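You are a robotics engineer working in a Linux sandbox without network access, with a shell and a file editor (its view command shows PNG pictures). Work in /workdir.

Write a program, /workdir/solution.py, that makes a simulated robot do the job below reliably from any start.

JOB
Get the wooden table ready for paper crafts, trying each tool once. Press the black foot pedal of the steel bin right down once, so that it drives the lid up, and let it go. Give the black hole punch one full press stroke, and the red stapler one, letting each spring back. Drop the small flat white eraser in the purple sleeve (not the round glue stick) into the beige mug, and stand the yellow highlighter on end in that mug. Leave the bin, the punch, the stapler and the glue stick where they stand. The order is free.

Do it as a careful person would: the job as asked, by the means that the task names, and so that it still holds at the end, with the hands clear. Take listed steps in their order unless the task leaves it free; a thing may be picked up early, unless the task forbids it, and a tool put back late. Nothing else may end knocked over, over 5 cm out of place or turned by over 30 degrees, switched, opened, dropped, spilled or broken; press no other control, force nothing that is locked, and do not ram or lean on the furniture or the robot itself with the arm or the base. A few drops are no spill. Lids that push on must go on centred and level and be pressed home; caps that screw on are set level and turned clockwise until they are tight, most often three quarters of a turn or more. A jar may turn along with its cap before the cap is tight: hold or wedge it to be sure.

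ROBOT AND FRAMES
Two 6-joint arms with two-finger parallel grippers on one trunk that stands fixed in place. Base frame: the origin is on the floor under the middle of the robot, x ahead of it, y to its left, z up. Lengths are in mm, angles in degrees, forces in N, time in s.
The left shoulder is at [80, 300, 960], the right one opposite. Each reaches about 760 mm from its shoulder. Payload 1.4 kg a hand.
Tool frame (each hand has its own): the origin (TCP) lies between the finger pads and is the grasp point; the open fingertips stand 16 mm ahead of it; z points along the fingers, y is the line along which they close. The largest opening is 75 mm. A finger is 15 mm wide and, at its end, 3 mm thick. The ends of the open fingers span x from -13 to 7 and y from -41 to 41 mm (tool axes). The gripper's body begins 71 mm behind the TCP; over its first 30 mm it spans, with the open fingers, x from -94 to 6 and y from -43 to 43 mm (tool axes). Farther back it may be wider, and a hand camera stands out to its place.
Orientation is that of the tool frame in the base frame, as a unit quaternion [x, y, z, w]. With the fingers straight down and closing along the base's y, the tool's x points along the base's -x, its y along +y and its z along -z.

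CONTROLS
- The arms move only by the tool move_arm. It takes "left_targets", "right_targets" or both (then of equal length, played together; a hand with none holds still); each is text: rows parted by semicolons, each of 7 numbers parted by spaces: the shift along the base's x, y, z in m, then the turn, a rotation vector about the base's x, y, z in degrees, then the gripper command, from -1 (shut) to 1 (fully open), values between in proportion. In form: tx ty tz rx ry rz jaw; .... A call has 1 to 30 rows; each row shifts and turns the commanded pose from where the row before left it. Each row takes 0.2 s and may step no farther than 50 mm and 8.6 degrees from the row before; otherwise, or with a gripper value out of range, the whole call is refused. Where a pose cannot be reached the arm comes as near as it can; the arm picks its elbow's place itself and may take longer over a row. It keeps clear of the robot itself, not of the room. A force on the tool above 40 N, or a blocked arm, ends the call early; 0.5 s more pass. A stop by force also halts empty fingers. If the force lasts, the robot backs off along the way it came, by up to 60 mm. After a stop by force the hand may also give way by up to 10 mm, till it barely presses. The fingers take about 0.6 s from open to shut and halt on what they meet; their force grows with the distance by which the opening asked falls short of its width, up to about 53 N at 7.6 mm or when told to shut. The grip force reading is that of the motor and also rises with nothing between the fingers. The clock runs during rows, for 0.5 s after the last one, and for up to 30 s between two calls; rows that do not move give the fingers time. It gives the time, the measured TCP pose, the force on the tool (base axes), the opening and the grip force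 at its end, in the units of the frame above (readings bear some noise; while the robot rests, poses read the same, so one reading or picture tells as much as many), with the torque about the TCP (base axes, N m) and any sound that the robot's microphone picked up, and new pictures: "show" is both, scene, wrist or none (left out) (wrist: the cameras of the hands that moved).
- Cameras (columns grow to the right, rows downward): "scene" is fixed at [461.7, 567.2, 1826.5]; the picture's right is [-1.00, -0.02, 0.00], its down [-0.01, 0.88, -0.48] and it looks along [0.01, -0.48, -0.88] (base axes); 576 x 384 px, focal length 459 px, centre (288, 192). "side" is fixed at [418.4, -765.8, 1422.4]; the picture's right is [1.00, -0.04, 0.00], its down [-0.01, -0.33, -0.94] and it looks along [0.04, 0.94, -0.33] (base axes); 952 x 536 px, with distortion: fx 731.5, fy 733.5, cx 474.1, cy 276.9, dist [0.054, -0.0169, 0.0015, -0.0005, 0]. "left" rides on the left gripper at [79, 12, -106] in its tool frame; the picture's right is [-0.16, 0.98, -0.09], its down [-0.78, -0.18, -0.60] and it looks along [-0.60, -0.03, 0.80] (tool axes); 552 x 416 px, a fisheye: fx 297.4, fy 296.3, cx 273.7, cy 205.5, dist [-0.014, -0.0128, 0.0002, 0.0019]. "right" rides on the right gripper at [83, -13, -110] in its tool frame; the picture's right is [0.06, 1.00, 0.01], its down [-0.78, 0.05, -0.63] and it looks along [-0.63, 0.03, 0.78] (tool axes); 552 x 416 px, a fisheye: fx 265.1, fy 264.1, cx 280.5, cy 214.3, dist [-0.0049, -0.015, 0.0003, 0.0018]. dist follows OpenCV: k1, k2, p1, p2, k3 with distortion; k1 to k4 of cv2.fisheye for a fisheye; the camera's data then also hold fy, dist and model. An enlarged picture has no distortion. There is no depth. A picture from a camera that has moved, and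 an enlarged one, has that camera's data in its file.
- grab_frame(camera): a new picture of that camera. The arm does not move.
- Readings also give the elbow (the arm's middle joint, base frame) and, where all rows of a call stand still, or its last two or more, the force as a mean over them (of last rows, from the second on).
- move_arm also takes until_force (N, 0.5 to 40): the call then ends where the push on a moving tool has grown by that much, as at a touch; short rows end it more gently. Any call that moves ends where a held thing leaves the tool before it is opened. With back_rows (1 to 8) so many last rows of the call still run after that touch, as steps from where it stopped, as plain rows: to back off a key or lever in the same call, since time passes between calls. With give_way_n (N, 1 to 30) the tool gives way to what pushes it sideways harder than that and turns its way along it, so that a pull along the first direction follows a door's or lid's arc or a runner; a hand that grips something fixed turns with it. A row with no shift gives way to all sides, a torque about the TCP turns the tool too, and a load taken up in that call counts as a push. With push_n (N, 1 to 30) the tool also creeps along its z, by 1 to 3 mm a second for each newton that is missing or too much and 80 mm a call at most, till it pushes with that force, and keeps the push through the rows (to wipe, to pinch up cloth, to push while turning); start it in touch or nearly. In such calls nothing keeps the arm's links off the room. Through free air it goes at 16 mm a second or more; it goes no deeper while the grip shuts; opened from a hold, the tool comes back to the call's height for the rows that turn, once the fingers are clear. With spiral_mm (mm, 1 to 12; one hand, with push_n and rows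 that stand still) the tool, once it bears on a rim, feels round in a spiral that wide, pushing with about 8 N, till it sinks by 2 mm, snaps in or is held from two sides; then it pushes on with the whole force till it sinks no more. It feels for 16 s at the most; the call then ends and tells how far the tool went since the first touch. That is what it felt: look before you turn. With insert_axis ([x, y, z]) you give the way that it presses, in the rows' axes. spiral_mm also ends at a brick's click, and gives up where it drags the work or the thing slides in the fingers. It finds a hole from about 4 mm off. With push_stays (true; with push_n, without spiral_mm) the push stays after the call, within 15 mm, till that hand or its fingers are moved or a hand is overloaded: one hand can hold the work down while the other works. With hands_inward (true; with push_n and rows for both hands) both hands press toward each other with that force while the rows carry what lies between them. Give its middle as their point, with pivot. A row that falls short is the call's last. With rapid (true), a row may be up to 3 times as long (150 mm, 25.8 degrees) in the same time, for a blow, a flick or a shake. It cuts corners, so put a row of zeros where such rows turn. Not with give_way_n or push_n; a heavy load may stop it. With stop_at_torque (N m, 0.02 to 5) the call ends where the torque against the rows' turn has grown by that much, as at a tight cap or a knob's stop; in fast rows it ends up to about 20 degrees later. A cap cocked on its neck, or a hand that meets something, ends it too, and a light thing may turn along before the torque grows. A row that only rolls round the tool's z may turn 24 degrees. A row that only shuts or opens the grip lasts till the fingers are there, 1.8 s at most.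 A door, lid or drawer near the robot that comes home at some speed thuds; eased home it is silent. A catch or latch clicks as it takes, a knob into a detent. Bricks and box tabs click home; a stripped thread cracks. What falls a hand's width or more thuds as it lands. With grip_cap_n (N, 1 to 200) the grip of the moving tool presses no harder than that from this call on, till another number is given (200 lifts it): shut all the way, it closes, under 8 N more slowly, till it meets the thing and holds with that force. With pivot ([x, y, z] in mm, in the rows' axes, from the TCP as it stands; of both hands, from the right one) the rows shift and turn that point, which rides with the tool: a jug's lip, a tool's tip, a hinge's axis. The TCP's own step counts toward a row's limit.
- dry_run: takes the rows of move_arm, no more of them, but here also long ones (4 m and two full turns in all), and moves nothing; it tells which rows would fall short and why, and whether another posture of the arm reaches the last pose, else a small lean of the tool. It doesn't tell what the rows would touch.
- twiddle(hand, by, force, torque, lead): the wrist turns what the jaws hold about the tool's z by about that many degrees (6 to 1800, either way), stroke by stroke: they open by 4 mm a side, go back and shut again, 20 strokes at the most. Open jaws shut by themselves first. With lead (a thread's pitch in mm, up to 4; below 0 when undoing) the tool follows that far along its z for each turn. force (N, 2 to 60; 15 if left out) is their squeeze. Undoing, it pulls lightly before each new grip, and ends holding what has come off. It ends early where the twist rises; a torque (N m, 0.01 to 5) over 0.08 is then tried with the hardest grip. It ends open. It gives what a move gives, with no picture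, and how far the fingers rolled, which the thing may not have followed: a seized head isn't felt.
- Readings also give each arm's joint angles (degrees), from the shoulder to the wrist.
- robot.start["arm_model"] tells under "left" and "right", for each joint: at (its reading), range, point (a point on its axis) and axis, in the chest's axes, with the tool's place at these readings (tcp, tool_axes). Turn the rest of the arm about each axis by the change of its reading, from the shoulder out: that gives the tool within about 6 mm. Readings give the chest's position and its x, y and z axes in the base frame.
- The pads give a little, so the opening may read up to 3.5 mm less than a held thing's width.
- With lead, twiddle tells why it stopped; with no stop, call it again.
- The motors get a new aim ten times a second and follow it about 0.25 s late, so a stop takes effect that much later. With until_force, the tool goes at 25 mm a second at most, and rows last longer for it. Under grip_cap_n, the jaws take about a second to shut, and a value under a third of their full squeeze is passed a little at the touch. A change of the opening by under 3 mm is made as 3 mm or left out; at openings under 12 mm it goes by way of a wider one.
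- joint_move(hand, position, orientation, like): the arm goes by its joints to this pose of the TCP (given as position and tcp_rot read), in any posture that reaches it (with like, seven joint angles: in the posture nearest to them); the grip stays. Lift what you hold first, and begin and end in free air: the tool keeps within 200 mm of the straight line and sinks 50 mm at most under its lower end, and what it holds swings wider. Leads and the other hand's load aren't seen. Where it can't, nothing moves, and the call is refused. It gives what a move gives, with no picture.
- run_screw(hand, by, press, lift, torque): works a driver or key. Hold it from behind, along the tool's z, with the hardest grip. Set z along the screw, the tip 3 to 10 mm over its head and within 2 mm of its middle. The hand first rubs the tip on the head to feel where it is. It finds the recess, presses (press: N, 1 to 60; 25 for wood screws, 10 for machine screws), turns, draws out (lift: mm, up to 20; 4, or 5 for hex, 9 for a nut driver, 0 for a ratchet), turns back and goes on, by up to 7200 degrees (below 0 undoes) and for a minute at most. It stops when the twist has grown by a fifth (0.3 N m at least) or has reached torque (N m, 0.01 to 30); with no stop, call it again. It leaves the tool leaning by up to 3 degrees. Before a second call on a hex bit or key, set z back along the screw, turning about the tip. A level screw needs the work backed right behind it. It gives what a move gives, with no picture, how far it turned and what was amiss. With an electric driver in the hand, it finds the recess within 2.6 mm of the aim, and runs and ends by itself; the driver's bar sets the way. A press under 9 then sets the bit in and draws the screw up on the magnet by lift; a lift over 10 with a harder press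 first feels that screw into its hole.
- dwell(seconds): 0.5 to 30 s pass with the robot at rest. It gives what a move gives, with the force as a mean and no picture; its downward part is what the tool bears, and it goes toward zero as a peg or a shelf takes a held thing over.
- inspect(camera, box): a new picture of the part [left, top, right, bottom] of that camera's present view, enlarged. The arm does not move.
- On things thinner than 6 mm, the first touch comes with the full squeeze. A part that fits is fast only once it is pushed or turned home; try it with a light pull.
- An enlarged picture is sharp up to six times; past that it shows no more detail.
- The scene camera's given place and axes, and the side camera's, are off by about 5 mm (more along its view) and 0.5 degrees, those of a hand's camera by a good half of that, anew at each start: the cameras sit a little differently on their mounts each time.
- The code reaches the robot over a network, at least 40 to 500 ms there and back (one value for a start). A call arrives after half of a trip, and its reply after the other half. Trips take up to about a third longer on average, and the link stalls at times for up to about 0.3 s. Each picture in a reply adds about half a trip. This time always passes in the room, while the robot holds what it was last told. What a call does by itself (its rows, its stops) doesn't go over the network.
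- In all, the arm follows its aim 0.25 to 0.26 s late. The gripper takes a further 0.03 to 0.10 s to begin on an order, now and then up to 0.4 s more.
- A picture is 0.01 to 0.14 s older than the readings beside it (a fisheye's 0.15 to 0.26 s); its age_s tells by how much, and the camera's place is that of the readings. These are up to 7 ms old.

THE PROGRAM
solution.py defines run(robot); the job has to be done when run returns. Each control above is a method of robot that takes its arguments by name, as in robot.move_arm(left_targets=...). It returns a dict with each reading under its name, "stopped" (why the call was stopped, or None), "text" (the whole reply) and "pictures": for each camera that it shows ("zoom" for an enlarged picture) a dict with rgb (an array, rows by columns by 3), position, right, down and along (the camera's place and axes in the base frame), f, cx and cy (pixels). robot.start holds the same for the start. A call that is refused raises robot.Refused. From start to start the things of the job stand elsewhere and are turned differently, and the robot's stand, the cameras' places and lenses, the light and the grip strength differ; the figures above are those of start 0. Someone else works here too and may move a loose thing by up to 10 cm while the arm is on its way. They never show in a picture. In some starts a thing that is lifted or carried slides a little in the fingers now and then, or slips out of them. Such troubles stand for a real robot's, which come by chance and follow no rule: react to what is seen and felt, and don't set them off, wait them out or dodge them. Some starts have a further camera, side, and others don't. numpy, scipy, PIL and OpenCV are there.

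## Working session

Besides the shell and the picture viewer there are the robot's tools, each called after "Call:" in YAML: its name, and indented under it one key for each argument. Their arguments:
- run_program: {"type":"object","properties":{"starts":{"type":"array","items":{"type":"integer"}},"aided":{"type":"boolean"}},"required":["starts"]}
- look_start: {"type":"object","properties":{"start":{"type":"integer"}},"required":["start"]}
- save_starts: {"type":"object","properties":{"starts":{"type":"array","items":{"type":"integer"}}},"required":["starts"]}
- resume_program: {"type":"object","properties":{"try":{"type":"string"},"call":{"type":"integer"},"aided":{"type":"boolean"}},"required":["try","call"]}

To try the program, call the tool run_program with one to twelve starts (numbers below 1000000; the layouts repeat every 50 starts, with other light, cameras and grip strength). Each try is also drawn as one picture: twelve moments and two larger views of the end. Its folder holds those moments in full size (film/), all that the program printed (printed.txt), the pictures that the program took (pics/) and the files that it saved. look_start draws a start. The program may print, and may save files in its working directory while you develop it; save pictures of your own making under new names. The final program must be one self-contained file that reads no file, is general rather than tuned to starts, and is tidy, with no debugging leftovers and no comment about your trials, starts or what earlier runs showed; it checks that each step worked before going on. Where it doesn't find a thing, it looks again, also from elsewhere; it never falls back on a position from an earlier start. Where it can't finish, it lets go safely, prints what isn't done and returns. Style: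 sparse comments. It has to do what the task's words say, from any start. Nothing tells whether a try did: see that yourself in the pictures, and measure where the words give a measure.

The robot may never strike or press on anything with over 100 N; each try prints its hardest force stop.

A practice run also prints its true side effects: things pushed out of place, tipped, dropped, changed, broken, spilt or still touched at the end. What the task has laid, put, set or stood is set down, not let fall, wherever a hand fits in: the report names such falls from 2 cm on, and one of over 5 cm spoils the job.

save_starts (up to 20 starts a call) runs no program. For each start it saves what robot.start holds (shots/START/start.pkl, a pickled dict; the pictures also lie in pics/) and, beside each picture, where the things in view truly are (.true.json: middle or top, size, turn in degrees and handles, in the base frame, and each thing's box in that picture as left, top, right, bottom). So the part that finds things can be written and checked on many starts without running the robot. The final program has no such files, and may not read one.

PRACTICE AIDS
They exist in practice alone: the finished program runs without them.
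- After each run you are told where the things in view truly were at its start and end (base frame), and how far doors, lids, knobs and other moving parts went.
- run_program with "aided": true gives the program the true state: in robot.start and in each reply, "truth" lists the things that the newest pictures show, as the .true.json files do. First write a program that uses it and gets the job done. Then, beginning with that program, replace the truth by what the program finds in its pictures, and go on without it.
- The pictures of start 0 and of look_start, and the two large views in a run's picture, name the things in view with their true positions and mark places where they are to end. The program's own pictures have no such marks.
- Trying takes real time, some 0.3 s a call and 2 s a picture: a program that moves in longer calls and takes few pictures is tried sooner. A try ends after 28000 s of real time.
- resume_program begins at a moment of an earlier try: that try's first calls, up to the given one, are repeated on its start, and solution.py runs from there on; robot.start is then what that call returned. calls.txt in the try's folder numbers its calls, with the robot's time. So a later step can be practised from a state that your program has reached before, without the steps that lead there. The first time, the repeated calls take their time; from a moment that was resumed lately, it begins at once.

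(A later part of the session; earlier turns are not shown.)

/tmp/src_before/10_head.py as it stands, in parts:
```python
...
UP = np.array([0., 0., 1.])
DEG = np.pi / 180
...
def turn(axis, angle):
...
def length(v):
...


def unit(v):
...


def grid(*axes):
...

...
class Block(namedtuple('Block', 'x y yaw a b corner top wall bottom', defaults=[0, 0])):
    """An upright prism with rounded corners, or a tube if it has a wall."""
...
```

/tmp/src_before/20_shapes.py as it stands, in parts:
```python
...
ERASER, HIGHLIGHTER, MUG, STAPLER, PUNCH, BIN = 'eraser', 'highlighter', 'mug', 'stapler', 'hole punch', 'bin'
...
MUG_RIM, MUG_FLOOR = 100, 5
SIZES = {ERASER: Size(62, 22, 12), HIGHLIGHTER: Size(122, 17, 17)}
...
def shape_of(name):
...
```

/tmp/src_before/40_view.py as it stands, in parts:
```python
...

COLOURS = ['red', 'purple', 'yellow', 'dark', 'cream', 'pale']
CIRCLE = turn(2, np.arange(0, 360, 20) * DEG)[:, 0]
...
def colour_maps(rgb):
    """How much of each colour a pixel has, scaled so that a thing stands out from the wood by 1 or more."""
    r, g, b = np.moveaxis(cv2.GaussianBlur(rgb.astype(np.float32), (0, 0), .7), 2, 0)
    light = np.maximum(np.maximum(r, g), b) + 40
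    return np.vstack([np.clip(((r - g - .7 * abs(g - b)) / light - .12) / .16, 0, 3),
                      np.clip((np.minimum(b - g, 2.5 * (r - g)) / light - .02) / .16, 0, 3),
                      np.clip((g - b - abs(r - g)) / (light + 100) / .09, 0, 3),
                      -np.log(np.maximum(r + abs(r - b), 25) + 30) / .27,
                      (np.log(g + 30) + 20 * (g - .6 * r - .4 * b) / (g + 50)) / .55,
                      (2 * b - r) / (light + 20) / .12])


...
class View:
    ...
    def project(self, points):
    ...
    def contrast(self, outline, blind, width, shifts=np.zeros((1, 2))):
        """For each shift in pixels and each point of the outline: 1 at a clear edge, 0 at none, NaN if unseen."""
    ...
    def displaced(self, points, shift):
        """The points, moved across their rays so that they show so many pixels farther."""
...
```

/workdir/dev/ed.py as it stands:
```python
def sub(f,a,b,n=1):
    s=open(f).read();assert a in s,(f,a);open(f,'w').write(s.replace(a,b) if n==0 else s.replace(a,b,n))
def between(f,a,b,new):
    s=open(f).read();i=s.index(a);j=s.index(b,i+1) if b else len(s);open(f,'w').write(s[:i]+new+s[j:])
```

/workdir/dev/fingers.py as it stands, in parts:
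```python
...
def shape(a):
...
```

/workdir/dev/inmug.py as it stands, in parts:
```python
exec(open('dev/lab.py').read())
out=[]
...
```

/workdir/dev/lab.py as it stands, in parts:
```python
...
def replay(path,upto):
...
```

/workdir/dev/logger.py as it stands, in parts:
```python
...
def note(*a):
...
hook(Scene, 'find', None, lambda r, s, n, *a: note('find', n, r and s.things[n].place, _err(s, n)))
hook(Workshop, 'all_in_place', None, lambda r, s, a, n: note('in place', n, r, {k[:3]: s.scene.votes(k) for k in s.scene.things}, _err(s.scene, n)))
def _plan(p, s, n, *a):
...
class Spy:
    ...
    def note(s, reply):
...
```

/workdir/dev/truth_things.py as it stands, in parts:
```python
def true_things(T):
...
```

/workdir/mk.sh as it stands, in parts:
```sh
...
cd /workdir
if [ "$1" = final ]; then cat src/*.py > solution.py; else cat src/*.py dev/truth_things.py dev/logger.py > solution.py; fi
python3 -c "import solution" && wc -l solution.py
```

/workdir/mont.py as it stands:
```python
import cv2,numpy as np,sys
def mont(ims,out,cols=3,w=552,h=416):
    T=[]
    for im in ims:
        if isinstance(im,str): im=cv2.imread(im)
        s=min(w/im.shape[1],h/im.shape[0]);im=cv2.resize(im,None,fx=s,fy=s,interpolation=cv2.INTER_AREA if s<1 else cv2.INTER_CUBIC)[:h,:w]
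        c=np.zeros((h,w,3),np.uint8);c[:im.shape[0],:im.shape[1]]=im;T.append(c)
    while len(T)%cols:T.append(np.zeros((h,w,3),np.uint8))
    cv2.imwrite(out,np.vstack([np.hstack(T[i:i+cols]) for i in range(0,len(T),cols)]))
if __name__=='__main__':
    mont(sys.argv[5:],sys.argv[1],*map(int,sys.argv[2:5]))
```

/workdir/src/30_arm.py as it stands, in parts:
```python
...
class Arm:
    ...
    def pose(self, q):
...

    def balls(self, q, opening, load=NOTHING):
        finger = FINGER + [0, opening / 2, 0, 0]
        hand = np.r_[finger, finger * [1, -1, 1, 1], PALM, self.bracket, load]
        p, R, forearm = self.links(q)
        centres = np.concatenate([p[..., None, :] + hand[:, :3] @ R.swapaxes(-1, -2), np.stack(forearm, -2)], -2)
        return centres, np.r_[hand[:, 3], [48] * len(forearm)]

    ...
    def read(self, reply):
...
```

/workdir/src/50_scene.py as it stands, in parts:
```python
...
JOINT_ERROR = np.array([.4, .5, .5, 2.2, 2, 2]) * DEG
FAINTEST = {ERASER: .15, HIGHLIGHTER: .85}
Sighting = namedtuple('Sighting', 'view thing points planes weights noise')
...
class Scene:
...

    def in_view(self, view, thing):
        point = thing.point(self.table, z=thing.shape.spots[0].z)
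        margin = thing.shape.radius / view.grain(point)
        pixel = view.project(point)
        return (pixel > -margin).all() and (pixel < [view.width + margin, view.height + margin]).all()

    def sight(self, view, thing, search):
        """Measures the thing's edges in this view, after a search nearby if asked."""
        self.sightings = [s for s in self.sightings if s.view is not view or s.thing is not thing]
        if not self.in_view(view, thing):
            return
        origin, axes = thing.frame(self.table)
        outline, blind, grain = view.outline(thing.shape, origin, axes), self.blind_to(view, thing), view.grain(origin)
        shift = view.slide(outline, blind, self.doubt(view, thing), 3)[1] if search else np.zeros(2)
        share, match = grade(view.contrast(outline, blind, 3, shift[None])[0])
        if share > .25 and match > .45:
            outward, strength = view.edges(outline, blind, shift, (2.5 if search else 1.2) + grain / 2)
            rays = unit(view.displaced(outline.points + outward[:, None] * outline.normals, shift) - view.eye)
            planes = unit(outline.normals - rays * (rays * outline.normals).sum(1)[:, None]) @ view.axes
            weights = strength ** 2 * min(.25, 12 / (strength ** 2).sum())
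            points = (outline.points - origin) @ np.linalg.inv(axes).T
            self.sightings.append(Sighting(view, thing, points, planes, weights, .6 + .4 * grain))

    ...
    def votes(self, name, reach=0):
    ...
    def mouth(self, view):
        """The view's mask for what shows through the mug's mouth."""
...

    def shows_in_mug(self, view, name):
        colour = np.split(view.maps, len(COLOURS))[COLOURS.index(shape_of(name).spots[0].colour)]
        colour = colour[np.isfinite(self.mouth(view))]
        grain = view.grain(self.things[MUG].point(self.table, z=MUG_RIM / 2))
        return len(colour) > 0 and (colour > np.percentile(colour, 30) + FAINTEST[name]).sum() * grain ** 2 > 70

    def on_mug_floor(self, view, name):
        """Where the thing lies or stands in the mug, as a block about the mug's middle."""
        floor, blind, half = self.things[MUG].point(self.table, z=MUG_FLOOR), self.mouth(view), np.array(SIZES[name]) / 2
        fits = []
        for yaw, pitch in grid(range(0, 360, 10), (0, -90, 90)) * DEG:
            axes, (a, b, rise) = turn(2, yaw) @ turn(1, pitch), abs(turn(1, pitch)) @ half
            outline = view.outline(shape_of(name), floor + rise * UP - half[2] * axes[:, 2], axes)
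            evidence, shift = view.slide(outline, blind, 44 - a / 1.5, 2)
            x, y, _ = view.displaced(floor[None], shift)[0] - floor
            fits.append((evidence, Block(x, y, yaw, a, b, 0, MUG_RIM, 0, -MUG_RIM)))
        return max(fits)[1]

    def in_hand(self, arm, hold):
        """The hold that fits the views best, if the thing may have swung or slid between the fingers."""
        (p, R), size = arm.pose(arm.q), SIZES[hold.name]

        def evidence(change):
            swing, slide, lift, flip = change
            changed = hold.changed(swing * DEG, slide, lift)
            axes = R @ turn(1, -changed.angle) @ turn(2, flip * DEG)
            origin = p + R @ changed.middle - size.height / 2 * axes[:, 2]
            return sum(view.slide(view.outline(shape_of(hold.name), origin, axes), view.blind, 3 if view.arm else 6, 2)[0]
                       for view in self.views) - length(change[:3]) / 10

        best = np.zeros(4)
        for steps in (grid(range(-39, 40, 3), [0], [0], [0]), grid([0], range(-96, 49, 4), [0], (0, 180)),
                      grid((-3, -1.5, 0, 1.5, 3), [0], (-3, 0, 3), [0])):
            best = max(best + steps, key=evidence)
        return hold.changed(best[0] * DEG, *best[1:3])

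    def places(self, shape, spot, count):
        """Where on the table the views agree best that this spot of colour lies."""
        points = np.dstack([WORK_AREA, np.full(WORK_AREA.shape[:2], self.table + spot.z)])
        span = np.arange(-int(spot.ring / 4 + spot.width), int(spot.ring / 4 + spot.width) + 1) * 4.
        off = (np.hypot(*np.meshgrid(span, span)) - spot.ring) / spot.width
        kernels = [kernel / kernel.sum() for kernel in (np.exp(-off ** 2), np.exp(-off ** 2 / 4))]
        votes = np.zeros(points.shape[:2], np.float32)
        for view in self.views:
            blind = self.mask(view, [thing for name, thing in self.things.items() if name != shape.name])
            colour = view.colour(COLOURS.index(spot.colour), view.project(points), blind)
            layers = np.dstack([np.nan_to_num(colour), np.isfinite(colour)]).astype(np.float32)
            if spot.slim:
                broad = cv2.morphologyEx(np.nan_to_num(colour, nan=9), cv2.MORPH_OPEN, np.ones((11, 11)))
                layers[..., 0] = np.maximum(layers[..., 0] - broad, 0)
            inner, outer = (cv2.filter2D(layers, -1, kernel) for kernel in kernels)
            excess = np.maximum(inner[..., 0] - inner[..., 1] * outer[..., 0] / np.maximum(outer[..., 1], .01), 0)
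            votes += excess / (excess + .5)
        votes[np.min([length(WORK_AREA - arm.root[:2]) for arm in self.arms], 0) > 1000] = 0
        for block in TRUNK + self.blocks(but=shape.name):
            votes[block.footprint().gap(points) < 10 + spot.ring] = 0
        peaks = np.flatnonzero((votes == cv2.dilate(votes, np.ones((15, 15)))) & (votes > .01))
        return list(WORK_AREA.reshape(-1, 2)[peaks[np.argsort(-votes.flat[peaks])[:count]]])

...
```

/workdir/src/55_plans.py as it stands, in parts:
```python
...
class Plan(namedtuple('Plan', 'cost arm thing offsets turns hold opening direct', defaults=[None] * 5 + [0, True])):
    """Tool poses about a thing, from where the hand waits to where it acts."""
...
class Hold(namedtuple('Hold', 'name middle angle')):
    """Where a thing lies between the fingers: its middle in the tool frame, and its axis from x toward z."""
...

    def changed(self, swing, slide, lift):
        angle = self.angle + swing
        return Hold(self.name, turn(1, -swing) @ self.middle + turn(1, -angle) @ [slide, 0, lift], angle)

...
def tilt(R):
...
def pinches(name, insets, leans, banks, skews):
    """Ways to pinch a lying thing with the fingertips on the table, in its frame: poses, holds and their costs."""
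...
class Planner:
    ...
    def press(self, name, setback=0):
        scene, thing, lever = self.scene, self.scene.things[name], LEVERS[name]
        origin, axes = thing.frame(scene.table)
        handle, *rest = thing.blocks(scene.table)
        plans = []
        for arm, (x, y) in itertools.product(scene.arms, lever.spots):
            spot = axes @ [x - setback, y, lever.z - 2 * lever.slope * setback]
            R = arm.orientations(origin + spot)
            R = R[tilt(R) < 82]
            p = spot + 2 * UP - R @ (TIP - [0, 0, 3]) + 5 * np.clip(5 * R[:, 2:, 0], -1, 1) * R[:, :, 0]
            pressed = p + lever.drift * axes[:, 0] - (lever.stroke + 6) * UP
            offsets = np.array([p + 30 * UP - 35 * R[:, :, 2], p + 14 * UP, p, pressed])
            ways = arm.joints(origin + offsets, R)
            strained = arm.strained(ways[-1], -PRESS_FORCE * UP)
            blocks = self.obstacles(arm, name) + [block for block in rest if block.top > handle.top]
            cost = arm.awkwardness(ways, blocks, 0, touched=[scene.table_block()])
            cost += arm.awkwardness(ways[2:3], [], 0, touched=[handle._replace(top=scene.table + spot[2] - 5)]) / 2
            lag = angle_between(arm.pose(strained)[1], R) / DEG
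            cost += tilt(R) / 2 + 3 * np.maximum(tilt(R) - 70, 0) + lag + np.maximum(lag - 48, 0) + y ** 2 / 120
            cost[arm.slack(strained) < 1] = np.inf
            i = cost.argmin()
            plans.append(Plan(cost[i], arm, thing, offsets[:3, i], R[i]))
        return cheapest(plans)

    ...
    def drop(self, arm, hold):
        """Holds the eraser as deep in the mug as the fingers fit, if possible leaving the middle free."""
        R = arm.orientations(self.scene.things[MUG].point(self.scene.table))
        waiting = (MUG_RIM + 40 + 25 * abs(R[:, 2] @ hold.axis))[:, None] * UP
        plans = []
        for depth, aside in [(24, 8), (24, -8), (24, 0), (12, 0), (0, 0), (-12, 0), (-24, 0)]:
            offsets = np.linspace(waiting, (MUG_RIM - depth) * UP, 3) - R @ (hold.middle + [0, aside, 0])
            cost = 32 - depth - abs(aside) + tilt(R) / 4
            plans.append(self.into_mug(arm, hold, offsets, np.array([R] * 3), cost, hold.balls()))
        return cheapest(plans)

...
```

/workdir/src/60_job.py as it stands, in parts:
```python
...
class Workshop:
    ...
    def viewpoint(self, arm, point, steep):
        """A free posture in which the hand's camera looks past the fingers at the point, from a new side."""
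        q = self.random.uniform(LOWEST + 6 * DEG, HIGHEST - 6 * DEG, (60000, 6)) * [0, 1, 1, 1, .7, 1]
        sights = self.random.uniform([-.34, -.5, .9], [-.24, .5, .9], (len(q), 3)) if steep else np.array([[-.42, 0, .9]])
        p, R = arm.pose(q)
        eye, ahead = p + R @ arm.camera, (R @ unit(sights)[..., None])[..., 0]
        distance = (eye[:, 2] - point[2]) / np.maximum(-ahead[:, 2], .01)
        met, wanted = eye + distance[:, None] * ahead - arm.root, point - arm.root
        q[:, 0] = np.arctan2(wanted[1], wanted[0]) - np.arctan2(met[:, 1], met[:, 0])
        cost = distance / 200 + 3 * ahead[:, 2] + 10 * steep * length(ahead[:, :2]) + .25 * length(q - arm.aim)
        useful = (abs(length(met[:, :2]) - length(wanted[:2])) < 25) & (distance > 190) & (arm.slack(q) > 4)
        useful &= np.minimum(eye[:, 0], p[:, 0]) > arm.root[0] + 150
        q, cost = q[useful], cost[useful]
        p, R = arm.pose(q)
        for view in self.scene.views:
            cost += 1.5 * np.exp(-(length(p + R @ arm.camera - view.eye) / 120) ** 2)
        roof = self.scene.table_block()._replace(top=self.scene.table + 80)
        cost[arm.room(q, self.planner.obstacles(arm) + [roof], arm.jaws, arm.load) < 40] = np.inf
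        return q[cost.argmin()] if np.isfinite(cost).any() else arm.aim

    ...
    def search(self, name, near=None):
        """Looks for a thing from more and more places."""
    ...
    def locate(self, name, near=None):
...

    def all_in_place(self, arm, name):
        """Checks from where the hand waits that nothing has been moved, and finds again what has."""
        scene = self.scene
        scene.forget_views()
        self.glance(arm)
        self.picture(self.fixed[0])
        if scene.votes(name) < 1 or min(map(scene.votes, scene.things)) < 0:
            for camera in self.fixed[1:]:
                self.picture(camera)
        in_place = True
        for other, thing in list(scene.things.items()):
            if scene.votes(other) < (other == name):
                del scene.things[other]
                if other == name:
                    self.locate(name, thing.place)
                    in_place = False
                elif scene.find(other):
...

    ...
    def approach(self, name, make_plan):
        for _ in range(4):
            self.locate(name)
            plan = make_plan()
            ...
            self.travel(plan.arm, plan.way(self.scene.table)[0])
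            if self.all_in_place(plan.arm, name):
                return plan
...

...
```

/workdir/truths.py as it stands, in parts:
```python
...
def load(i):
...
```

```bash
cd /workdir; for s in 22 15 0; do awk '/plan stapler/{f=1} /depths stapler/{print;f=0} f' runs/018_start$s/notes.txt | tail -7 | cut -c1-150; done; for s in 0 1 5 12 2; do echo == $s; grep "in hand" runs/018_start$s/notes.txt; done
```

```text
[76|18]    at [-1.1 -0.9 -7.8] rot 0 lag 14 aimz -63 open 0.0 [-4.2, -2.3, 6.5] 2.3  F=[8.5] 
[77|18]    at [ -2.5  -3.4 -11.5] rot 1 lag 17 aimz -80 open 0.0 [-6.8, -3.0, 7.6] 3.3  F=[11.] 
[78|18]    at [ -0.2  -5.8 -16.1] rot 2 lag 22 aimz -95 open 0.0 [7.8, 1.1, 13.5] 5.3  F=[13.5] 
[79|18]    at [ -0.2  -5.8 -19.5] rot 2 lag 26 aimz -111 open 0.0 [-2.2, -1.8, 12.3] 6.4  F=[16.] 
[80|18]    at [ -0.2  -5.7 -25.3] rot 2 lag 30 aimz -122 open 0.0 [5.2, 0.5, 16.1] 8.0  F=[18.5] 
[81|18]    at [  3.   -7.  -29.2] rot 3 lag 35 aimz -137 open 0.0 [-1.1, -0.9, 15.4] 9.0  F=[21.] 
[81|18] depths stapler [-1.   0.   1.6  3.7  6.5  8.  12.4 12.4]
[73|16]    at [ 1.7  1.3 -6.4] rot 1 lag 10 aimz -38 open 0.0 [1.1, 1.7, 10.4] 3.4  F=[11.] 
[74|16]    at [ 3.1  2.3 -9.5] rot 1 lag 12 aimz -46 open 0.0 [3.1, 2.9, 13.1] 5.2  F=[13.5] 
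[75|16]    at [  3.2   2.4 -13.3] rot 1 lag 14 aimz -53 open 0.0 [3.0, 2.3, 15.8] 7.2  F=[16.] 
[76|16]    at [  3.4   3.  -16.9] rot 1 lag 16 aimz -61 open 0.0 [-1.2, 0.3, 17.6] 8.8  F=[18.5] 
[77|16]    at [  3.4   4.3 -18.9] rot 1 lag 18 aimz -70 open 0.0 [0.6, 0.4, 20.1] 9.0  F=[21.] 
[78|16]    at [  3.2   4.7 -19.7] rot 1 lag 20 aimz -78 open 0.0 [1.4, 0.4, 23.8] 9.0  F=[23.5] 
[78|16] depths stapler [-0.   0.7  2.9  4.6  6.9 10.  12.7 13.8 13.8]
[78|16]    at [  3.5   2.2 -16. ] rot 1 lag 19 aimz -77 open 0.0 [-4.7, 2.8, 12.3] 6.4  F=[16.] 
[79|16]    at [  6.    1.9 -19.6] rot 1 lag 22 aimz -87 open 0.0 [-4.1, 1.6, 14.7] 7.9  F=[18.5] 
[80|16]    at [  6.4   3.5 -23.9] rot 1 lag 25 aimz -96 open 0.0 [1.9, -0.9, 19.9] 9.0  F=[21.] 
[81|16]    at [  6.9   3.6 -25.2] rot 1 lag 28 aimz -108 open 0.0 [2.9, -1.8, 23.9] 9.0  F=[23.5] 
[82|16]    at [  6.8   3.9 -30.1] rot 1 lag 31 aimz -112 open 0.0 [0.2, -0.8, 24.4] 9.0  F=[26.] 
[83|16]    at [  5.7   4.4 -32.3] rot 1 lag 34 aimz -122 open 0.0 [3.8, -1.7, 28.2] 9.0  F=[28.5] 
[83|16] depths stapler [-0.4 -0.1  2.9  5.3  8.  10.4 12.8 16.1 15.9 20.  20.7]
== 0
[128|33] in hand highlighter [39.8  0.  32.1] 30 -> [42.7  0.  40.8] 36 true [39.1 -0.4 36.1]
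[134|37] in hand highlighter [42.7  0.  40.8] 36 -> [32.2  0.  35.3] 34 true [40.4  0.5 35.2]
[140|41] in hand highlighter [32.2  0.  35.3] 34 -> [34.7  0.  31.9] 33 true [40.6 -0.4 35. ]
== 1
[169|50] in hand highlighter [39.8  0.  32.1] 30 -> [33.   0.  33.7] 36 true [38.  -2.8 34.9]
[175|54] in hand highlighter [33.   0.  33.7] 36 -> [41.5  0.  36.3] 33 true [38.3 -2.3 35.9]
[181|58] in hand highlighter [41.5  0.  36.3] 33 -> [32.2  0.  35.3] 34 true [39.4 -2.7 36. ]
== 5
[161|41] in hand highlighter [45.3  0.  16.2] 10 -> [49.5  0.  27.3] 18 true [45.5  1.2 20.9]
[167|45] in hand highlighter [49.5  0.  27.3] 18 -> [43.4  0.  20.9] 16 true [47.4 -2.2 19.4]
[173|49] in hand highlighter [43.4  0.  20.9] 16 -> [49.8  0.  25.7] 19 true [46.7  1.5 20.8]
== 12
[123|29] in hand highlighter [39.8  0.  34.3] 30 -> [36.4  0.  38.8] 33 true [39.9  3.  37.9]
[129|33] in hand highlighter [36.4  0.  38.8] 33 -> [38.1  0.  43.5] 33 true [37.8  3.6 37.7]
== 2
[127|30] in hand highlighter [39.8  0.  32.1] 30 -> [51.7  0.  35.5] 30 true [49.4  3.1 40.6]
[133|34] in hand highlighter [51.7  0.  35.5] 30 -> [52.6  0.  41.5] 32 true [50.3  1.8 39.5]
```

```bash
cd /workdir && python3 dev/pics.py a 4 400 300 018_start26:22,23,24,76,77 018_start30:23,24,25 018_start1:27,28 018_start30:41,42; grep -n "in place mug" runs/018_start26/notes.txt | head -2 | cut -c1-170; python3 - <<E
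import pickle
T=pickle.load(open('/workdir/runs/018_start26/log.pkl','rb'))['truth'];print(T['eraser'])
E
```

```text
71:[100|26] in place mug False {'sta': 2, 'hig': 4, 'hol': 5, 'bin': 1, 'glu': 5, 'mug': 2} err(2,-0,1,4)
76:[110|32] in place mug False {'sta': 3, 'hig': 5, 'hol': 4, 'bin': 1, 'glu': 5, 'mug': 3} err(-0,-1,3,0)
{'name': 'eraser', 'centre': [708.0, 33.0, 917.0], 'size': [62.0, 22.0, 12.0], 'yaw': -112.0, 'tilt': 180, 'foot_top_z': [911.0, 923.0]}
```

View /workdir/view/a.png

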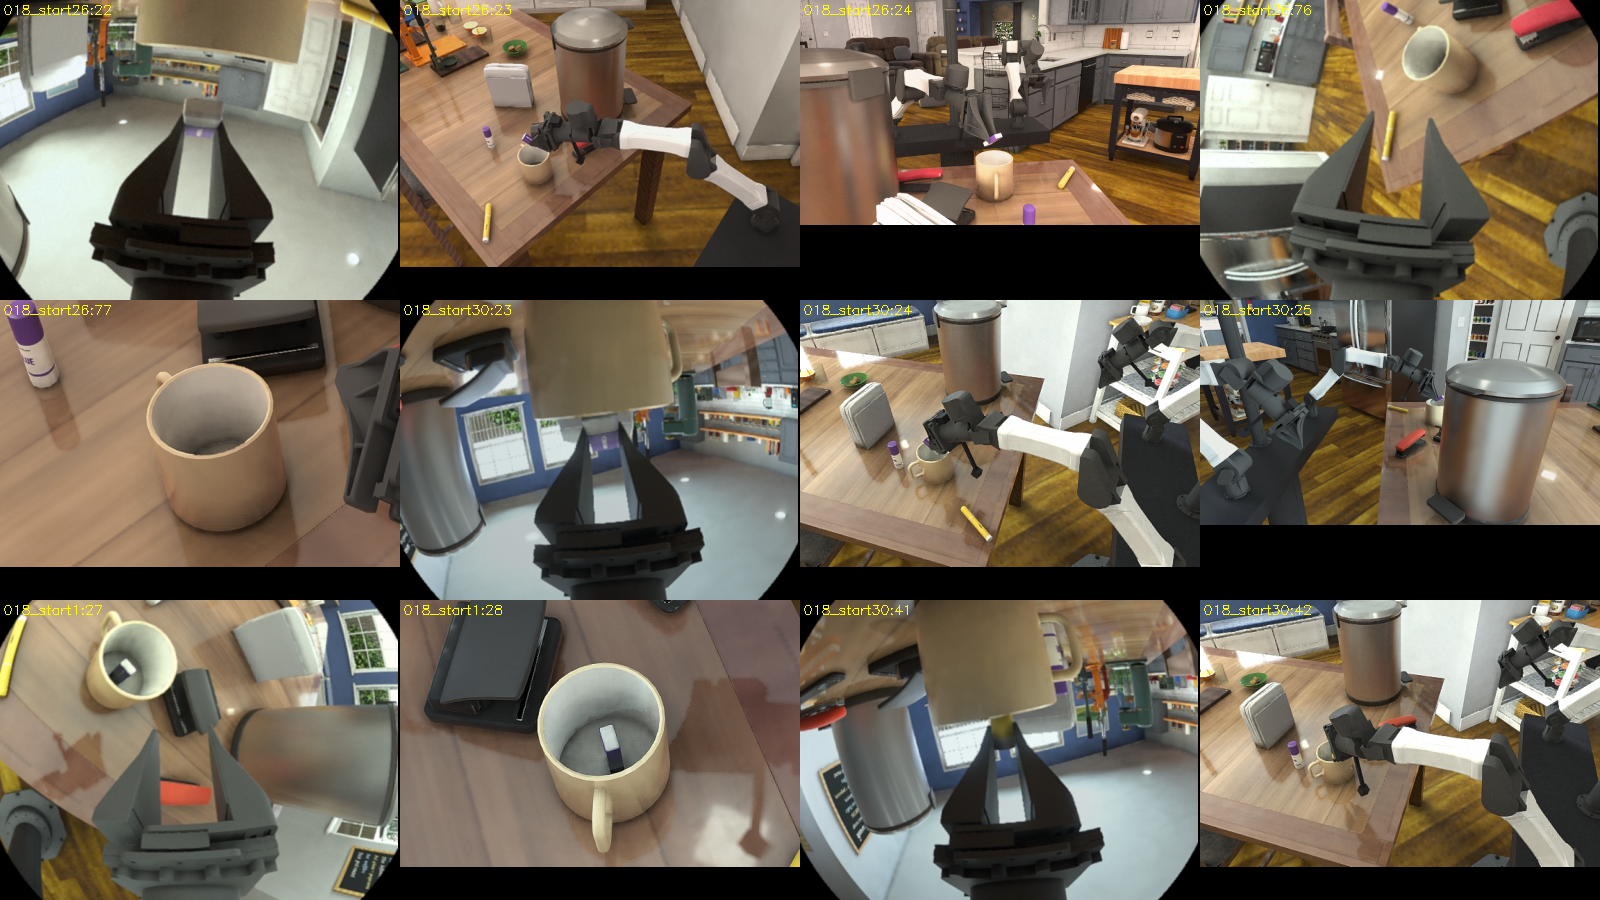

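```bash
cd /workdir; cat dev/drift.py; python3 dev/drift.py stapler runs/018_* | cut -c1-260; ls runs/018_start22; sed -n 80,82p runs/018_start22/calls.txt | cut -c1-300
```

```text
import sys,re,glob,numpy as np
key=sys.argv[1]
for p in sys.argv[2:]:
    on=False;rows=[];yaw=0
    for l in open(p+'/notes.txt'):
        m=re.search(r'find .*'+key+r' \[(.*?)\]',l)
        if m: yaw=np.degrees(float(m[1].split()[2]))
        if '] plan ' in l:
            on=key in l
            if on: q=np.array(l.split('[')[-1].strip(' ]\n').split(),float);h=f"t{re.search(r'tilt (.*?) ',l)[1]} h{(q[0]-yaw+180)%360-180:4.0f} roll{q[5]:4.0f}"
        m=re.search(r'at \[(.*?)\].*F=\[(.+?)\]',l)
        if on and m: rows.append(np.array(m[1].split(),float))
    if rows: print(p[5:].ljust(12),h,*[f'{r[0]:.0f},{r[1]:.0f}' for r in rows])
018_start0   t25 h -96 roll -70 1,-1 0,-0 2,-0 3,1 3,1 4,2 6,2 6,4 7,4 7,4 6,4
018_start1   t45 h -88 roll   0 -0,-2 1,-1 0,0 2,1 2,1 3,2 4,3 4,4 4,4
018_start12  t15 h-124 roll  -0 0,-1 1,-1 1,-0 2,-0 4,-1 4,-0 5,-0 6,-0 6,1 7,1
018_start15  t20 h -53 roll -41 1,0 1,0 2,1 2,1 3,2 3,2 3,3 3,4 3,5
018_start2   t20 h-128 roll -41 0,-1 2,-1 2,-0 4,-0 5,1 6,-0 6,1 8,2 9,2
018_start22  t45 h -12 roll  -0 0,-0 1,0 -1,-1 -2,-3 -0,-6 -0,-6 -0,-6 3,-7
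018_start26  t40 h -55 roll -71 1,-1 -1,0 -0,1 1,2 2,2 2,3 3,5 3,6 1,5
018_start30  t40 h -22 roll -71 -2,2 -2,2 -1,3 -1,4 -1,4 -1,3 -1,5 -2,3 -2,3
018_start4   t20 h -49 roll  -0 -0,0 0,1 0,0 2,1 2,1 2,2 2,2 2,2 1,3
018_start5   t30 h -74 roll  -0 1,0 1,1 1,1 3,2 2,2 3,3 3,4 5,6 3,5 5,6 3,6
calls.txt
film
film.png
log.pkl
notes.txt
pics
printed.txt
solution.py
80 127.5 s move_arm
81 128.8 s move_arm
82 130.4 s dwell
```

```bash
cd /workdir && (python3 dev/inmug.py /tmp/im3.pkl runs/018_start{1,0,2,4} & python3 dev/inmug.py /tmp/im4.pkl runs/018_start{5,22,15,30}; wait)
cat > dev/inmug2.py <<'E'
exec(open('dev/lab.py').read())
D=sum((pickle.load(open(f,'rb')) for f in glob.glob('/tmp/im?.pkl')),[])
def stat(k,d,area=60,pc=50):
    rgb=d['rgb']*(170/np.median(d['rgb'][d['m']],0))
    c=np.split(colour_maps(rgb),6)[COLOURS.index(k)][d['m']];return np.sort(c)[-int(area/d['g']**2)-1]
for p in sorted({d['path'] for d in D}):
    for j,f in ((0,'purple'),(1,'yellow')):
        o={0:[0],1:[]}
        for d in D:
            if d['path']==p and not d['air'][j] and (not d['ins'][j] or d['ang']<35 and d['g']<1.5): o[int(d['ins'][j])].append(stat(f,d))
        print(p[5:],'neg',round(float(max(o[0])),2),'pos',np.round(o[1],2).astype(float).round(2).tolist()[:5],end=' | ')
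    print()
E
python3 dev/inmug2.py
```

```text
016_start1 neg 0.22 pos [0.56, 0.96, 0.59, 0.88, 0.74] | 016_start1 neg 0.2 pos [3.0] | 
016_start12 neg 0.0 pos [1.95, 1.78] | 016_start12 neg 0.22 pos [3.0] | 
016_start14 neg 0.0 pos [1.96, 0.0, 1.31] | 016_start14 neg 0.25 pos [2.68] | 
016_start15 neg 0.0 pos [2.37, 1.66] | 016_start15 neg 0.28 pos [3.0] | 
016_start20 neg 0.01 pos [1.84, 0.0, 0.0] | 016_start20 neg 0.24 pos [1.75] | 
016_start26 neg 0.0 pos [] | 016_start26 neg 0.32 pos [] | 
016_start3 neg 0.0 pos [1.89, 1.75, 1.72] | 016_start3 neg 0.23 pos [2.66] | 
016_start30 neg 0.0 pos [2.0, 1.32] | 016_start30 neg 0.3 pos [3.0] | 
016_start36 neg 0.0 pos [2.27, 2.2, 1.05] | 016_start36 neg 0.3 pos [2.85] | 
018_start0 neg 0.0 pos [2.22, 2.21, 2.02, 1.84] | 018_start0 neg 0.32 pos [2.96] | 
018_start1 neg 0.23 pos [0.29, 0.52, 0.51, 0.44, 0.44] | 018_start1 neg 0.15 pos [] | 
018_start15 neg 0.0 pos [2.23, 1.94] | 018_start15 neg 0.34 pos [3.0] | 
018_start2 neg 0.0 pos [2.28, 2.19] | 018_start2 neg 0.28 pos [2.8] | 
018_start22 neg 0.0 pos [1.74, 1.67] | 018_start22 neg 0.39 pos [2.14] | 
018_start30 neg 0.0 pos [] | 018_start30 neg 0.29 pos [] | 
018_start4 neg 0.63 pos [1.76, 1.57] | 018_start4 neg 0.26 pos [] | 
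018_start5 neg 0.0 pos [2.12, 0.0, 0.05, 0.11, 0.14] | 018_start5 neg 0.3 pos [3.0] | 
```

```bash
cd /workdir && cat > dev/inmug2.py <<'E'
exec(open('dev/lab.py').read())
D=sum((pickle.load(open(f,'rb')) for f in glob.glob('/tmp/im?.pkl')),[])
def stat(f,d,area=60):
    r,g,b=cv2.GaussianBlur(d['rgb'].astype(np.float32),(0,0),.7)[d['m']].T
    c=f(r,g,b);return np.sort(c)[-int(area/d['g']**2)-1]-np.median(c)
F=dict(bg=lambda r,g,b:np.log((b+15)/(g+15)),mag=lambda r,g,b:np.log((.6*b+.4*r+15)/(g+15)),
 magd=lambda r,g,b:np.log((.6*b+.4*r+15)/(g+15))-.1*np.log(g+15),magd2=lambda r,g,b:np.log((.6*b+.4*r+15)/(g+15))-.2*np.log(g+15),
 cream=lambda r,g,b:-(np.log(g + 30) + 20 * (g - .6 * r - .4 * b) / (g + 50)) / .55)
for k,f in F.items():
    neg=sorted((stat(f,d),d['path'][5:],d['i']) for d in D if not d['air'][0] and not d['ins'][0] and d['ang']<50)
    pos=sorted((stat(f,d),d['path'][5:],d['i']) for d in D if d['ins'][0] and d['ang']<35 and d['g']<1.5)
    print(k,len(neg),'neg',[f'{n[0]:.2f}' for n in neg[-5:]],len(pos),'pos',*[f'{n[0]:.2f}'+'*'*n[1].endswith('t1') for n in pos[:22]])
E
python3 dev/inmug2.py
```

```text
bg 124 neg ['0.13', '0.14', '0.14', '0.14', '0.16'] 53 pos 0.02 0.02 0.02 0.02 0.03 0.09 0.11 0.21* 0.24* 0.25* 0.26* 0.26* 0.26* 0.26* 0.27* 0.27* 0.27* 0.28* 0.30* 0.31* 0.32 0.33*
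mag 124 neg ['0.09', '0.10', '0.11', '0.13', '0.13'] 53 pos 0.01 0.01 0.01 0.01 0.01 0.02 0.03 0.14* 0.17* 0.18* 0.18* 0.18* 0.18* 0.19* 0.19* 0.19* 0.19* 0.20* 0.22* 0.23* 0.24* 0.24*
magd 124 neg ['0.07', '0.07', '0.09', '0.10', '0.10'] 53 pos 0.06 0.06 0.07 0.07 0.07 0.08 0.08 0.23* 0.25* 0.26* 0.27* 0.27* 0.27* 0.27* 0.28* 0.28* 0.28* 0.28* 0.28* 0.30* 0.32* 0.32*
magd2 124 neg ['0.14', '0.14', '0.14', '0.14', '0.14'] 53 pos 0.12 0.13 0.14 0.14 0.14 0.15 0.16 0.33* 0.34* 0.34* 0.35* 0.36* 0.36* 0.36* 0.37* 0.37* 0.37* 0.37* 0.37* 0.38* 0.39* 0.40*
cream 124 neg ['1.41', '1.76', '1.89', '3.24', '3.36'] 53 pos 0.91 1.21 1.22 1.27 1.30 1.33 1.40 4.51* 4.86* 4.93* 4.98* 4.98* 4.99* 5.15* 5.24* 5.37* 5.52* 5.59* 5.68* 6.22* 6.31* 6.73*
```

```bash
cd /workdir && cat > /tmp/e1.py <<'E'
exec(open('/workdir/dev/ed.py').read())
P='src/55_plans.py';J='src/60_job.py';S='src/50_scene.py';A='src/30_arm.py';V='src/40_view.py'
sub(V,"'cream', 'pale']","'cream', 'pale', 'dusky']")
sub(V,"(2 * b - r) / (light + 20) / .12])","(2 * b - r) / (light + 20) / .12,\n                      (np.log(.6 * b + .4 * r + 15) - 1.2 * np.log(g + 15)) / .24])")
sub(S,"FAINTEST = {ERASER: .15, HIGHLIGHTER: .85}","IN_SHADE = {ERASER: COLOURS.index('dusky'), HIGHLIGHTER: COLOURS.index('yellow')}")
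between(S,"    def shows_in_mug(","    def places(",'''    def shows_in_mug(self, view, name):
        colour = np.split(view.maps, len(COLOURS))[IN_SHADE[name]][np.isfinite(self.mouth(view))]
        grain = view.grain(self.things[MUG].point(self.table, z=MUG_RIM / 2))
        return len(colour) > 0 and (colour > np.median(colour) + .95).sum() * grain ** 2 > 60

    def on_mug_floor(self, view, name):
        """Where the thing lies or stands in the mug, as a block about the mug's middle."""
        floor, blind, half = self.things[MUG].point(self.table, z=MUG_FLOOR), self.mouth(view), np.array(SIZES[name]) / 2
        fits = []
        for yaw, face in itertools.product(np.arange(0, 360, 10) * DEG, [*turn(1, [0, -90 * DEG, 90 * DEG]), turn(0, 90 * DEG)]):
            axes, (a, b, rise) = turn(2, yaw) @ face, abs(face) @ half
            outline = view.outline(shape_of(name), floor + rise * UP - half[2] * axes[:, 2], axes)
            outline.colours[outline.parts == 0] = IN_SHADE[name]
            evidence, shift = view.slide(outline, blind, 44 - a / 1.5, 2)
            ray = view.displaced(floor + rise * UP[None], shift)[0] - view.eye
            middle = view.eye + ray * (floor[2] + rise - view.eye[2]) / ray[2] - floor
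            overhang = length(abs(middle @ turn(2, yaw))[:2] + [a, b]) - 46
            fits.append((evidence - 2 * max(overhang, 0), Block(*middle[:2], yaw, a, b, 0, MUG_RIM, 0, -MUG_RIM)))
        return max(fits)[1]

    def in_hand(self, arm, hold):
        """The hold that fits the views best, if the thing may have swung or slid between the fingers."""
        (p, R), size = arm.pose(arm.q), SIZES[hold.name]

        def outline(view, swing, slide, flip):
            changed = hold.changed(swing * DEG, slide)
            axes = R @ turn(1, -changed.angle) @ turn(2, flip * DEG)
            return view.outline(shape_of(hold.name), p + R @ changed.middle - size.height / 2 * axes[:, 2], axes)

        def fits(*change):
            return [view.slide(outline(view, *change), view.blind, 3 if view.arm else 6, 2) for view in self.views]

        def match(shifts, *change):
            return sum(np.nansum(view.contrast(outline(view, *change), view.blind, 2, shift[None]) - .35)
                       for view, shift in zip(self.views, shifts))

        swing = slide = flip = 0
        for swings in (np.arange(-39, 40, 3), np.arange(-3, 3.1, 1.5)):
            swing = max(swing + swings, key=lambda s: sum(evidence for evidence, _ in fits(s, slide, flip)) - abs(s) / 10)
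            shifts = [shift for _, shift in fits(swing, slide, flip)]
            slide, flip = max(grid(range(-96, 49, 3), (0, 180)), key=lambda c: match(shifts, swing, *c) - abs(c[0]) ** .5)
        return hold.changed(swing * DEG, slide)

''')
between(S,"    def in_view(","    def sight(",'''    def in_view(self, view, thing):
        point = thing.point(self.table, z=thing.shape.spots[0].z)
        if thing.shape.name == MUG and unit(view.eye - point)[2] < .2:
            return False
        margin, pixel = thing.shape.radius / view.grain(point), view.project(point)
        return (pixel > -margin).all() and (pixel < [view.width + margin, view.height + margin]).all()

''')
between(P,"    def changed(","    def balls(",'''    def changed(self, swing, slide):
        return Hold(self.name, turn(1, -swing) @ (self.middle + slide * self.axis), self.angle + swing)

''')
sub(P,"""            plans.append(Plan(cost[i], arm, thing, offsets[:3, i], R[i]))
""","""            astride = abs(R[i, :, 1] @ axes[:, 1]) > .7 and abs(R[i, 2, 1]) < .12
            plans.append(Plan(cost[i], arm, thing, offsets[:3, i], R[i], opening=12 * astride))
""")
sub(J,"def all_in_place(self, arm, name):","def all_in_place(self, arm, name, strict):")
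sub(J,"if scene.votes(other) < (other == name):","if scene.votes(other) < (strict and other == name):")
sub(J,"""        for _ in range(4):
            self.locate(name)""","""        for attempt in range(4):
            self.locate(name)""")
sub(J,"self.all_in_place(plan.arm, name):","self.all_in_place(plan.arm, name, strict=attempt == 0):")
sub(J,"""        sights = self.random.uniform([-.34, -.5, .9], [-.24, .5, .9], (len(q), 3)) if steep else np.array([[-.42, 0, .9]])
""","""        sights = np.array([[-.42, 0, .9]])
        if steep:
            sights = self.random.uniform([-.34, -.8, .9], [-.15, .8, .9], (len(q), 3))
            sights[:, 0] -= self.random.uniform(size=len(q)) * sights[:, 1] ** 2
""")
sub('dev/logger.py',"lambda r, s, a, n: note('in place'","lambda r, s, a, n, **k: note('in place'")
E
python3 /tmp/e1.py; cat > /tmp/t.py <<'E'
exec(open('dev/lab.py').read())
for run,idx in [a.split(':') for a in sys.argv[1:]]:
  for i in map(int,idx.split(',')):
    sc,L=replay('runs/'+run,i);e=L['views'][i-1];T=e[3];h=Hold(*e[6]);a=min(sc.arms,key=lambda a:abs(a.opening-16))
    pl=Planner(sc);h=pinches(HIGHLIGHTER,[46],[round(h.angle/DEG/10-.3)*10],[0],[0])[2][0]
    t=time.time();r=sc.in_hand(a,h);p,R=a.pose(a.q);W,z=true_things(T)
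    print(run,i,h.middle,'->',r.middle,round(r.angle/DEG),(T[h.name]['centre']+np.r_[(sc.things[MUG].place-W[MUG].place)[:2],sc.table-z]-p)@R,round(time.time()-t,1),flush=True)
E
python3 /tmp/t.py 018_start0:33,37,41 018_start2:30,34 > /tmp/o1 & python3 /tmp/t.py 018_start5:41,45,49 018_start12:29,33; wait; cat /tmp/o1
```

```text
018_start5 41 [45.3  0.  16.2] -> [48.5  0.  23.8] 18 [46.   0.9 22.1] 0.4
018_start5 45 [45.3  0.  16.2] -> [47.9  0.  25.1] 19 [47.9 -2.  20.5] 0.4
018_start5 49 [45.3  0.  16.2] -> [43.4  0.  20.9] 16 [47.   1.4 21.9] 0.4
018_start12 29 [39.8  0.  32.1] -> [38.1  0.  34.1] 33 [39.9  3.5 37.9] 0.4
018_start12 33 [39.8  0.  32.1] -> [38.1  0.  34.1] 33 [37.8  4.1 37.8] 0.4
018_start0 33 [39.8  0.  32.1] -> [43.1  0.  37.4] 33 [38.9 -0.2 36. ] 0.5
018_start0 37 [39.8  0.  32.1] -> [37.2  0.  35.1] 34 [40.2  0.8 35.3] 0.4
018_start0 41 [39.8  0.  32.1] -> [37.2  0.  35.1] 34 [40.5 -0.2 35.2] 0.4
018_start2 30 [39.8  0.  32.1] -> [39.8  0.  32.1] 30 [49.2  3.1 40.3] 0.4
018_start2 34 [39.8  0.  32.1] -> [39.   0.  33.1] 32 [50.2  1.6 39.3] 0.4
```

```bash
cd /workdir && sed -i 's/- abs(c\[0\]) \*\* .5)/- abs(c[0]) ** .5 \/ 2)/' src/50_scene.py && cp /tmp/t.py dev/inhand.py && cat > /tmp/t2.py <<'E'
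exec(open('dev/lab.py').read())
import re
for run in sys.argv[1:]:
    i=int(re.search(r'\|(\d+)\] shows eraser'+(' True' if 't4' in run else ''),open(f'runs/{run}/notes.txt').read())[1])
    sc,L=replay('runs/'+run,i);T=L['views'][i-1][3];v=sc.views[-1];t=time.time()
    b=sc.on_mug_floor(v,ERASER);W,z=true_things(L['truth']);E=L['truth']['eraser'] if 't1' not in run[-2:] else T['eraser']
    print(run,sc.shows_in_mug(v,ERASER),np.r_[b[:2],b[2]/DEG,b[3:5]],'true',E['centre'][:2]-W[MUG].place[:2],E['yaw']%360,np.ptp(E['foot_top_z']),round(time.time()-t,1),end=' ')
    w=Workshop.__new__(Workshop);w.scene=sc;w.arms=sc.arms;w.planner=Planner(sc);w.random=np.random.default_rng(0);f=sc.things[MUG].point(sc.table,z=5);sc.views=[]
    for a in sc.arms:
        a.command=a.reading;p,R=a.pose(w.viewpoint(a,f,True));d=p+R@a.camera-f;print(a.side[0],round(length((f-a.root)[:2])),round(np.arccos(unit(d)[2])/DEG),end=' ')
    print(flush=True)
E
python3 /tmp/t2.py 016_start1 016_start36 018_start1 018_start15 > /tmp/o1 & python3 /tmp/t2.py 016_start20 018_start26 018_start12; python3 dev/inhand.py 018_start2:30 018_start0:33,37; wait; cat /tmp/o1
```

```text
016_start20 True [ -6.8  -0.1 350.   31.    6. ] true [-6.3  3.4] 340.0 22.0 0.3 l 665 22 r 893 44 
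018_start2 30 [39.8  0.  32.1] -> [39.8  0.  32.1] 30 [49.2  3.1 40.3] 0.4
018_start0 33 [39.8  0.  32.1] -> [43.1  0.  37.4] 33 [38.9 -0.2 36. ] 0.6
018_start0 37 [39.8  0.  32.1] -> [37.2  0.  35.1] 34 [40.2  0.8 35.3] 0.4
016_start1 True [-10.   -4.5 330.   31.    6. ] true [-9.7 -8.6] 243.0 62.0 0.3 l 648 20 r 770 36 
016_start36 True [ -1.5 -10.1 310.   31.    6. ] true [ -2.6 -20.5] 271.0 66.0 0.3 l 650 21 r 778 37 
018_start1 True [-15.8   2.5 180.    6.   11. ] true [-2.7  2.4] 243.0 62.0 0.3 l 649 20 r 769 36 
018_start15 True [  2.8 -16.1   0.   31.   11. ] true [  4.6 -14.6] 355.0 11.0 0.3 l 537 13 r 659 29 Traceback (most recent call last):
  File "/tmp/t2.py", line 6, in <module>
    b=sc.on_mug_floor(v,ERASER);W,z=true_things(L['truth']);E=L['truth']['eraser'] if 't1' not in run[-2:] else T['eraser']
  File "src/50_scene.py", line 239, in on_mug_floor
    floor, blind, half = self.things[MUG].point(self.table, z=MUG_FLOOR), self.mouth(view), np.array(SIZES[name]) / 2
                         ~~~~~~~~~~~^^^^^
KeyError: 'mug'
```

```bash
cd /workdir && cat > /tmp/e1.py <<'E'
exec(open('/workdir/dev/ed.py').read())
P='src/55_plans.py'
sub(P,"""        waiting = (MUG_RIM + 40 + 25 * abs(R[:, 2] @ hold.axis))[:, None] * UP
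""","""        steepness = abs(R[:, 2] @ hold.axis)
        waiting = (MUG_RIM + 40 + 25 * steepness)[:, None] * UP
""")
sub(P,"cost = 32 - depth - abs(aside) + tilt(R) / 4","cost = 32 - depth - abs(aside) + tilt(R) / 4 + 25 * steepness ** 8")
sub('dev/inhand.py',"    print(run,i,","    print([round((sc.in_hand(a,h.changed(w*DEG,d)).middle-r.middle)@r.axis) for w,d in((0,-30),(0,-15),(0,15),(0,30),(20,0),(-20,-20))],run,i,")
E
python3 /tmp/e1.py; python3 dev/inhand.py 018_start0:33 018_start2:30 > /tmp/o1 & python3 dev/inhand.py 018_start5:41 018_start12:29; wait; cat /tmp/o1; python3 dev/ptest.py 1 20 36 | cut -c40-130; grep -A8 "plan eraser" runs/018_start4/notes.txt | head -14 | cut -c1-150; sed -n '/TROUBLE the left/,/plan eraser/p' runs/018_start4/notes.txt | cut -c1-130 | head -20
```

```text
[-3, -3, 0, -3, -6, -8] 018_start5 41 [45.3  0.  16.2] -> [48.5  0.  23.8] 18 [46.   0.9 22.1] 3.0
[0, 3, 3, 6, 0, 1] 018_start12 29 [39.8  0.  32.1] -> [38.1  0.  34.1] 33 [39.9  3.5 37.9] 2.8
[-6, -6, 0, 0, -6, -5] 018_start0 33 [39.8  0.  32.1] -> [43.1  0.  37.4] 33 [38.9 -0.2 36. ] 3.7
[3, 3, 3, 15, 9, 10] 018_start2 30 [39.8  0.  32.1] -> [39.8  0.  32.1] 30 [49.2  3.1 40.3] 2.9
3/t45 | era:l96/t33 b15 l-30>l64/t65 h112 | hig:l48/t30 b0 l30>l10/t60 lean0 ft0 | 13s
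8/t40 | era:l70/t21 b5 l-20>l64/t65 h112 | hig:l74/t21 b5 l-20>lay87 | hig:l22/t20 b0 l20>l
75/t46 | era:l87/t31 b10 l-30>l65/t65 h112 | hig:l25/t30 b5 l30>l10/t60 lean0 ft0 | 12s
[84|18] plan eraser left cost 52 tilt 5 bank 5 0 True [-45.2  26.5  84.8  63.8   0.4  85.3]
[85|18]    at [-1.3 -1.  27.5] rot 1 lag 1 aimz -5 open 50.0 [0.3, -2.4, 2.9] 
[86|18]    at [-0.1  0.8  1.3] rot 1 lag 1 aimz -9 open 50.0 [0.1, -1.1, 4.5] 
[87|18]    at [-0.1  0.7  1.2] rot 1 lag 1 aimz -12 open 50.0 [3.5, -3.5, 7.2] 
[88|18]    at [0.1 0.6 1.2] rot 1 lag 1 aimz -14 open 50.0 [3.0, -3.1, 8.8] 
[90|19]       truth eraser [396.0, 43.0, 911.0] -> [393.0, 46.0, 911.0] -131.0 2
[90|19]    at [-0.7 -4.1 -0.5] rot 1 lag 1 aimz -12 open 21.6 [-1.3, 0.5, 6.0] 
[91|19]       truth eraser [393.0, 46.0, 911.0] -> [394.0, 40.0, 916.0] -157.0 90
[93|19] TROUBLE the left arm stopped in row 6 (left hand): the held thing left the tool; the commanded pose is now the measured one
--
[141|39] plan eraser left cost 52 tilt 10 bank 0 10 True [-49.6  25.4  88.6  63.4   9.7 105.1]
[142|39]    at [ 6.2 -4.  27.8] rot 1 lag 1 aimz -6 open 50.2 [3.0, -2.8, 2.1] 
[143|39]    at [ 0.4  0.1 -0.3] rot 1 lag 1 aimz -8 open 50.0 [-0.4, -0.4, 3.8] 
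[144|39]    at [ 0.3  0.1 -0.4] rot 1 lag 1 aimz -9 open 50.0 [0.1, -2.2, 4.7] 
[93|19] TROUBLE the left arm stopped in row 6 (left hand): the held thing left the tool; the commanded pose is now the measured on
[96|20] shows eraser False
[98|22] shows eraser False
[98|22] shows eraser False
[101|23] shows eraser False
[106|26] find eraser False 
[106|26] find eraser False 
[111|29] find eraser False 
[115|30] find eraser False 
[119|31] find eraser False 
[125|34] find eraser False 
[129|35] find eraser False 
[133|36] find eraser False 
[137|37] find eraser [393.8  36.1   3.6   1. ] err(-0,-4,1,2)
[141|39] in place eraser True {'sta': 2, 'hig': 1, 'mug': 2, 'hol': 0, 'bin': 1, 'glu': 1, 'nap': 1, 'era': 1} err(-0,-4,0,2)
[141|39] plan eraser left cost 52 tilt 10 bank 0 10 True [-49.6  25.4  88.6  63.4   9.7 105.1]
```

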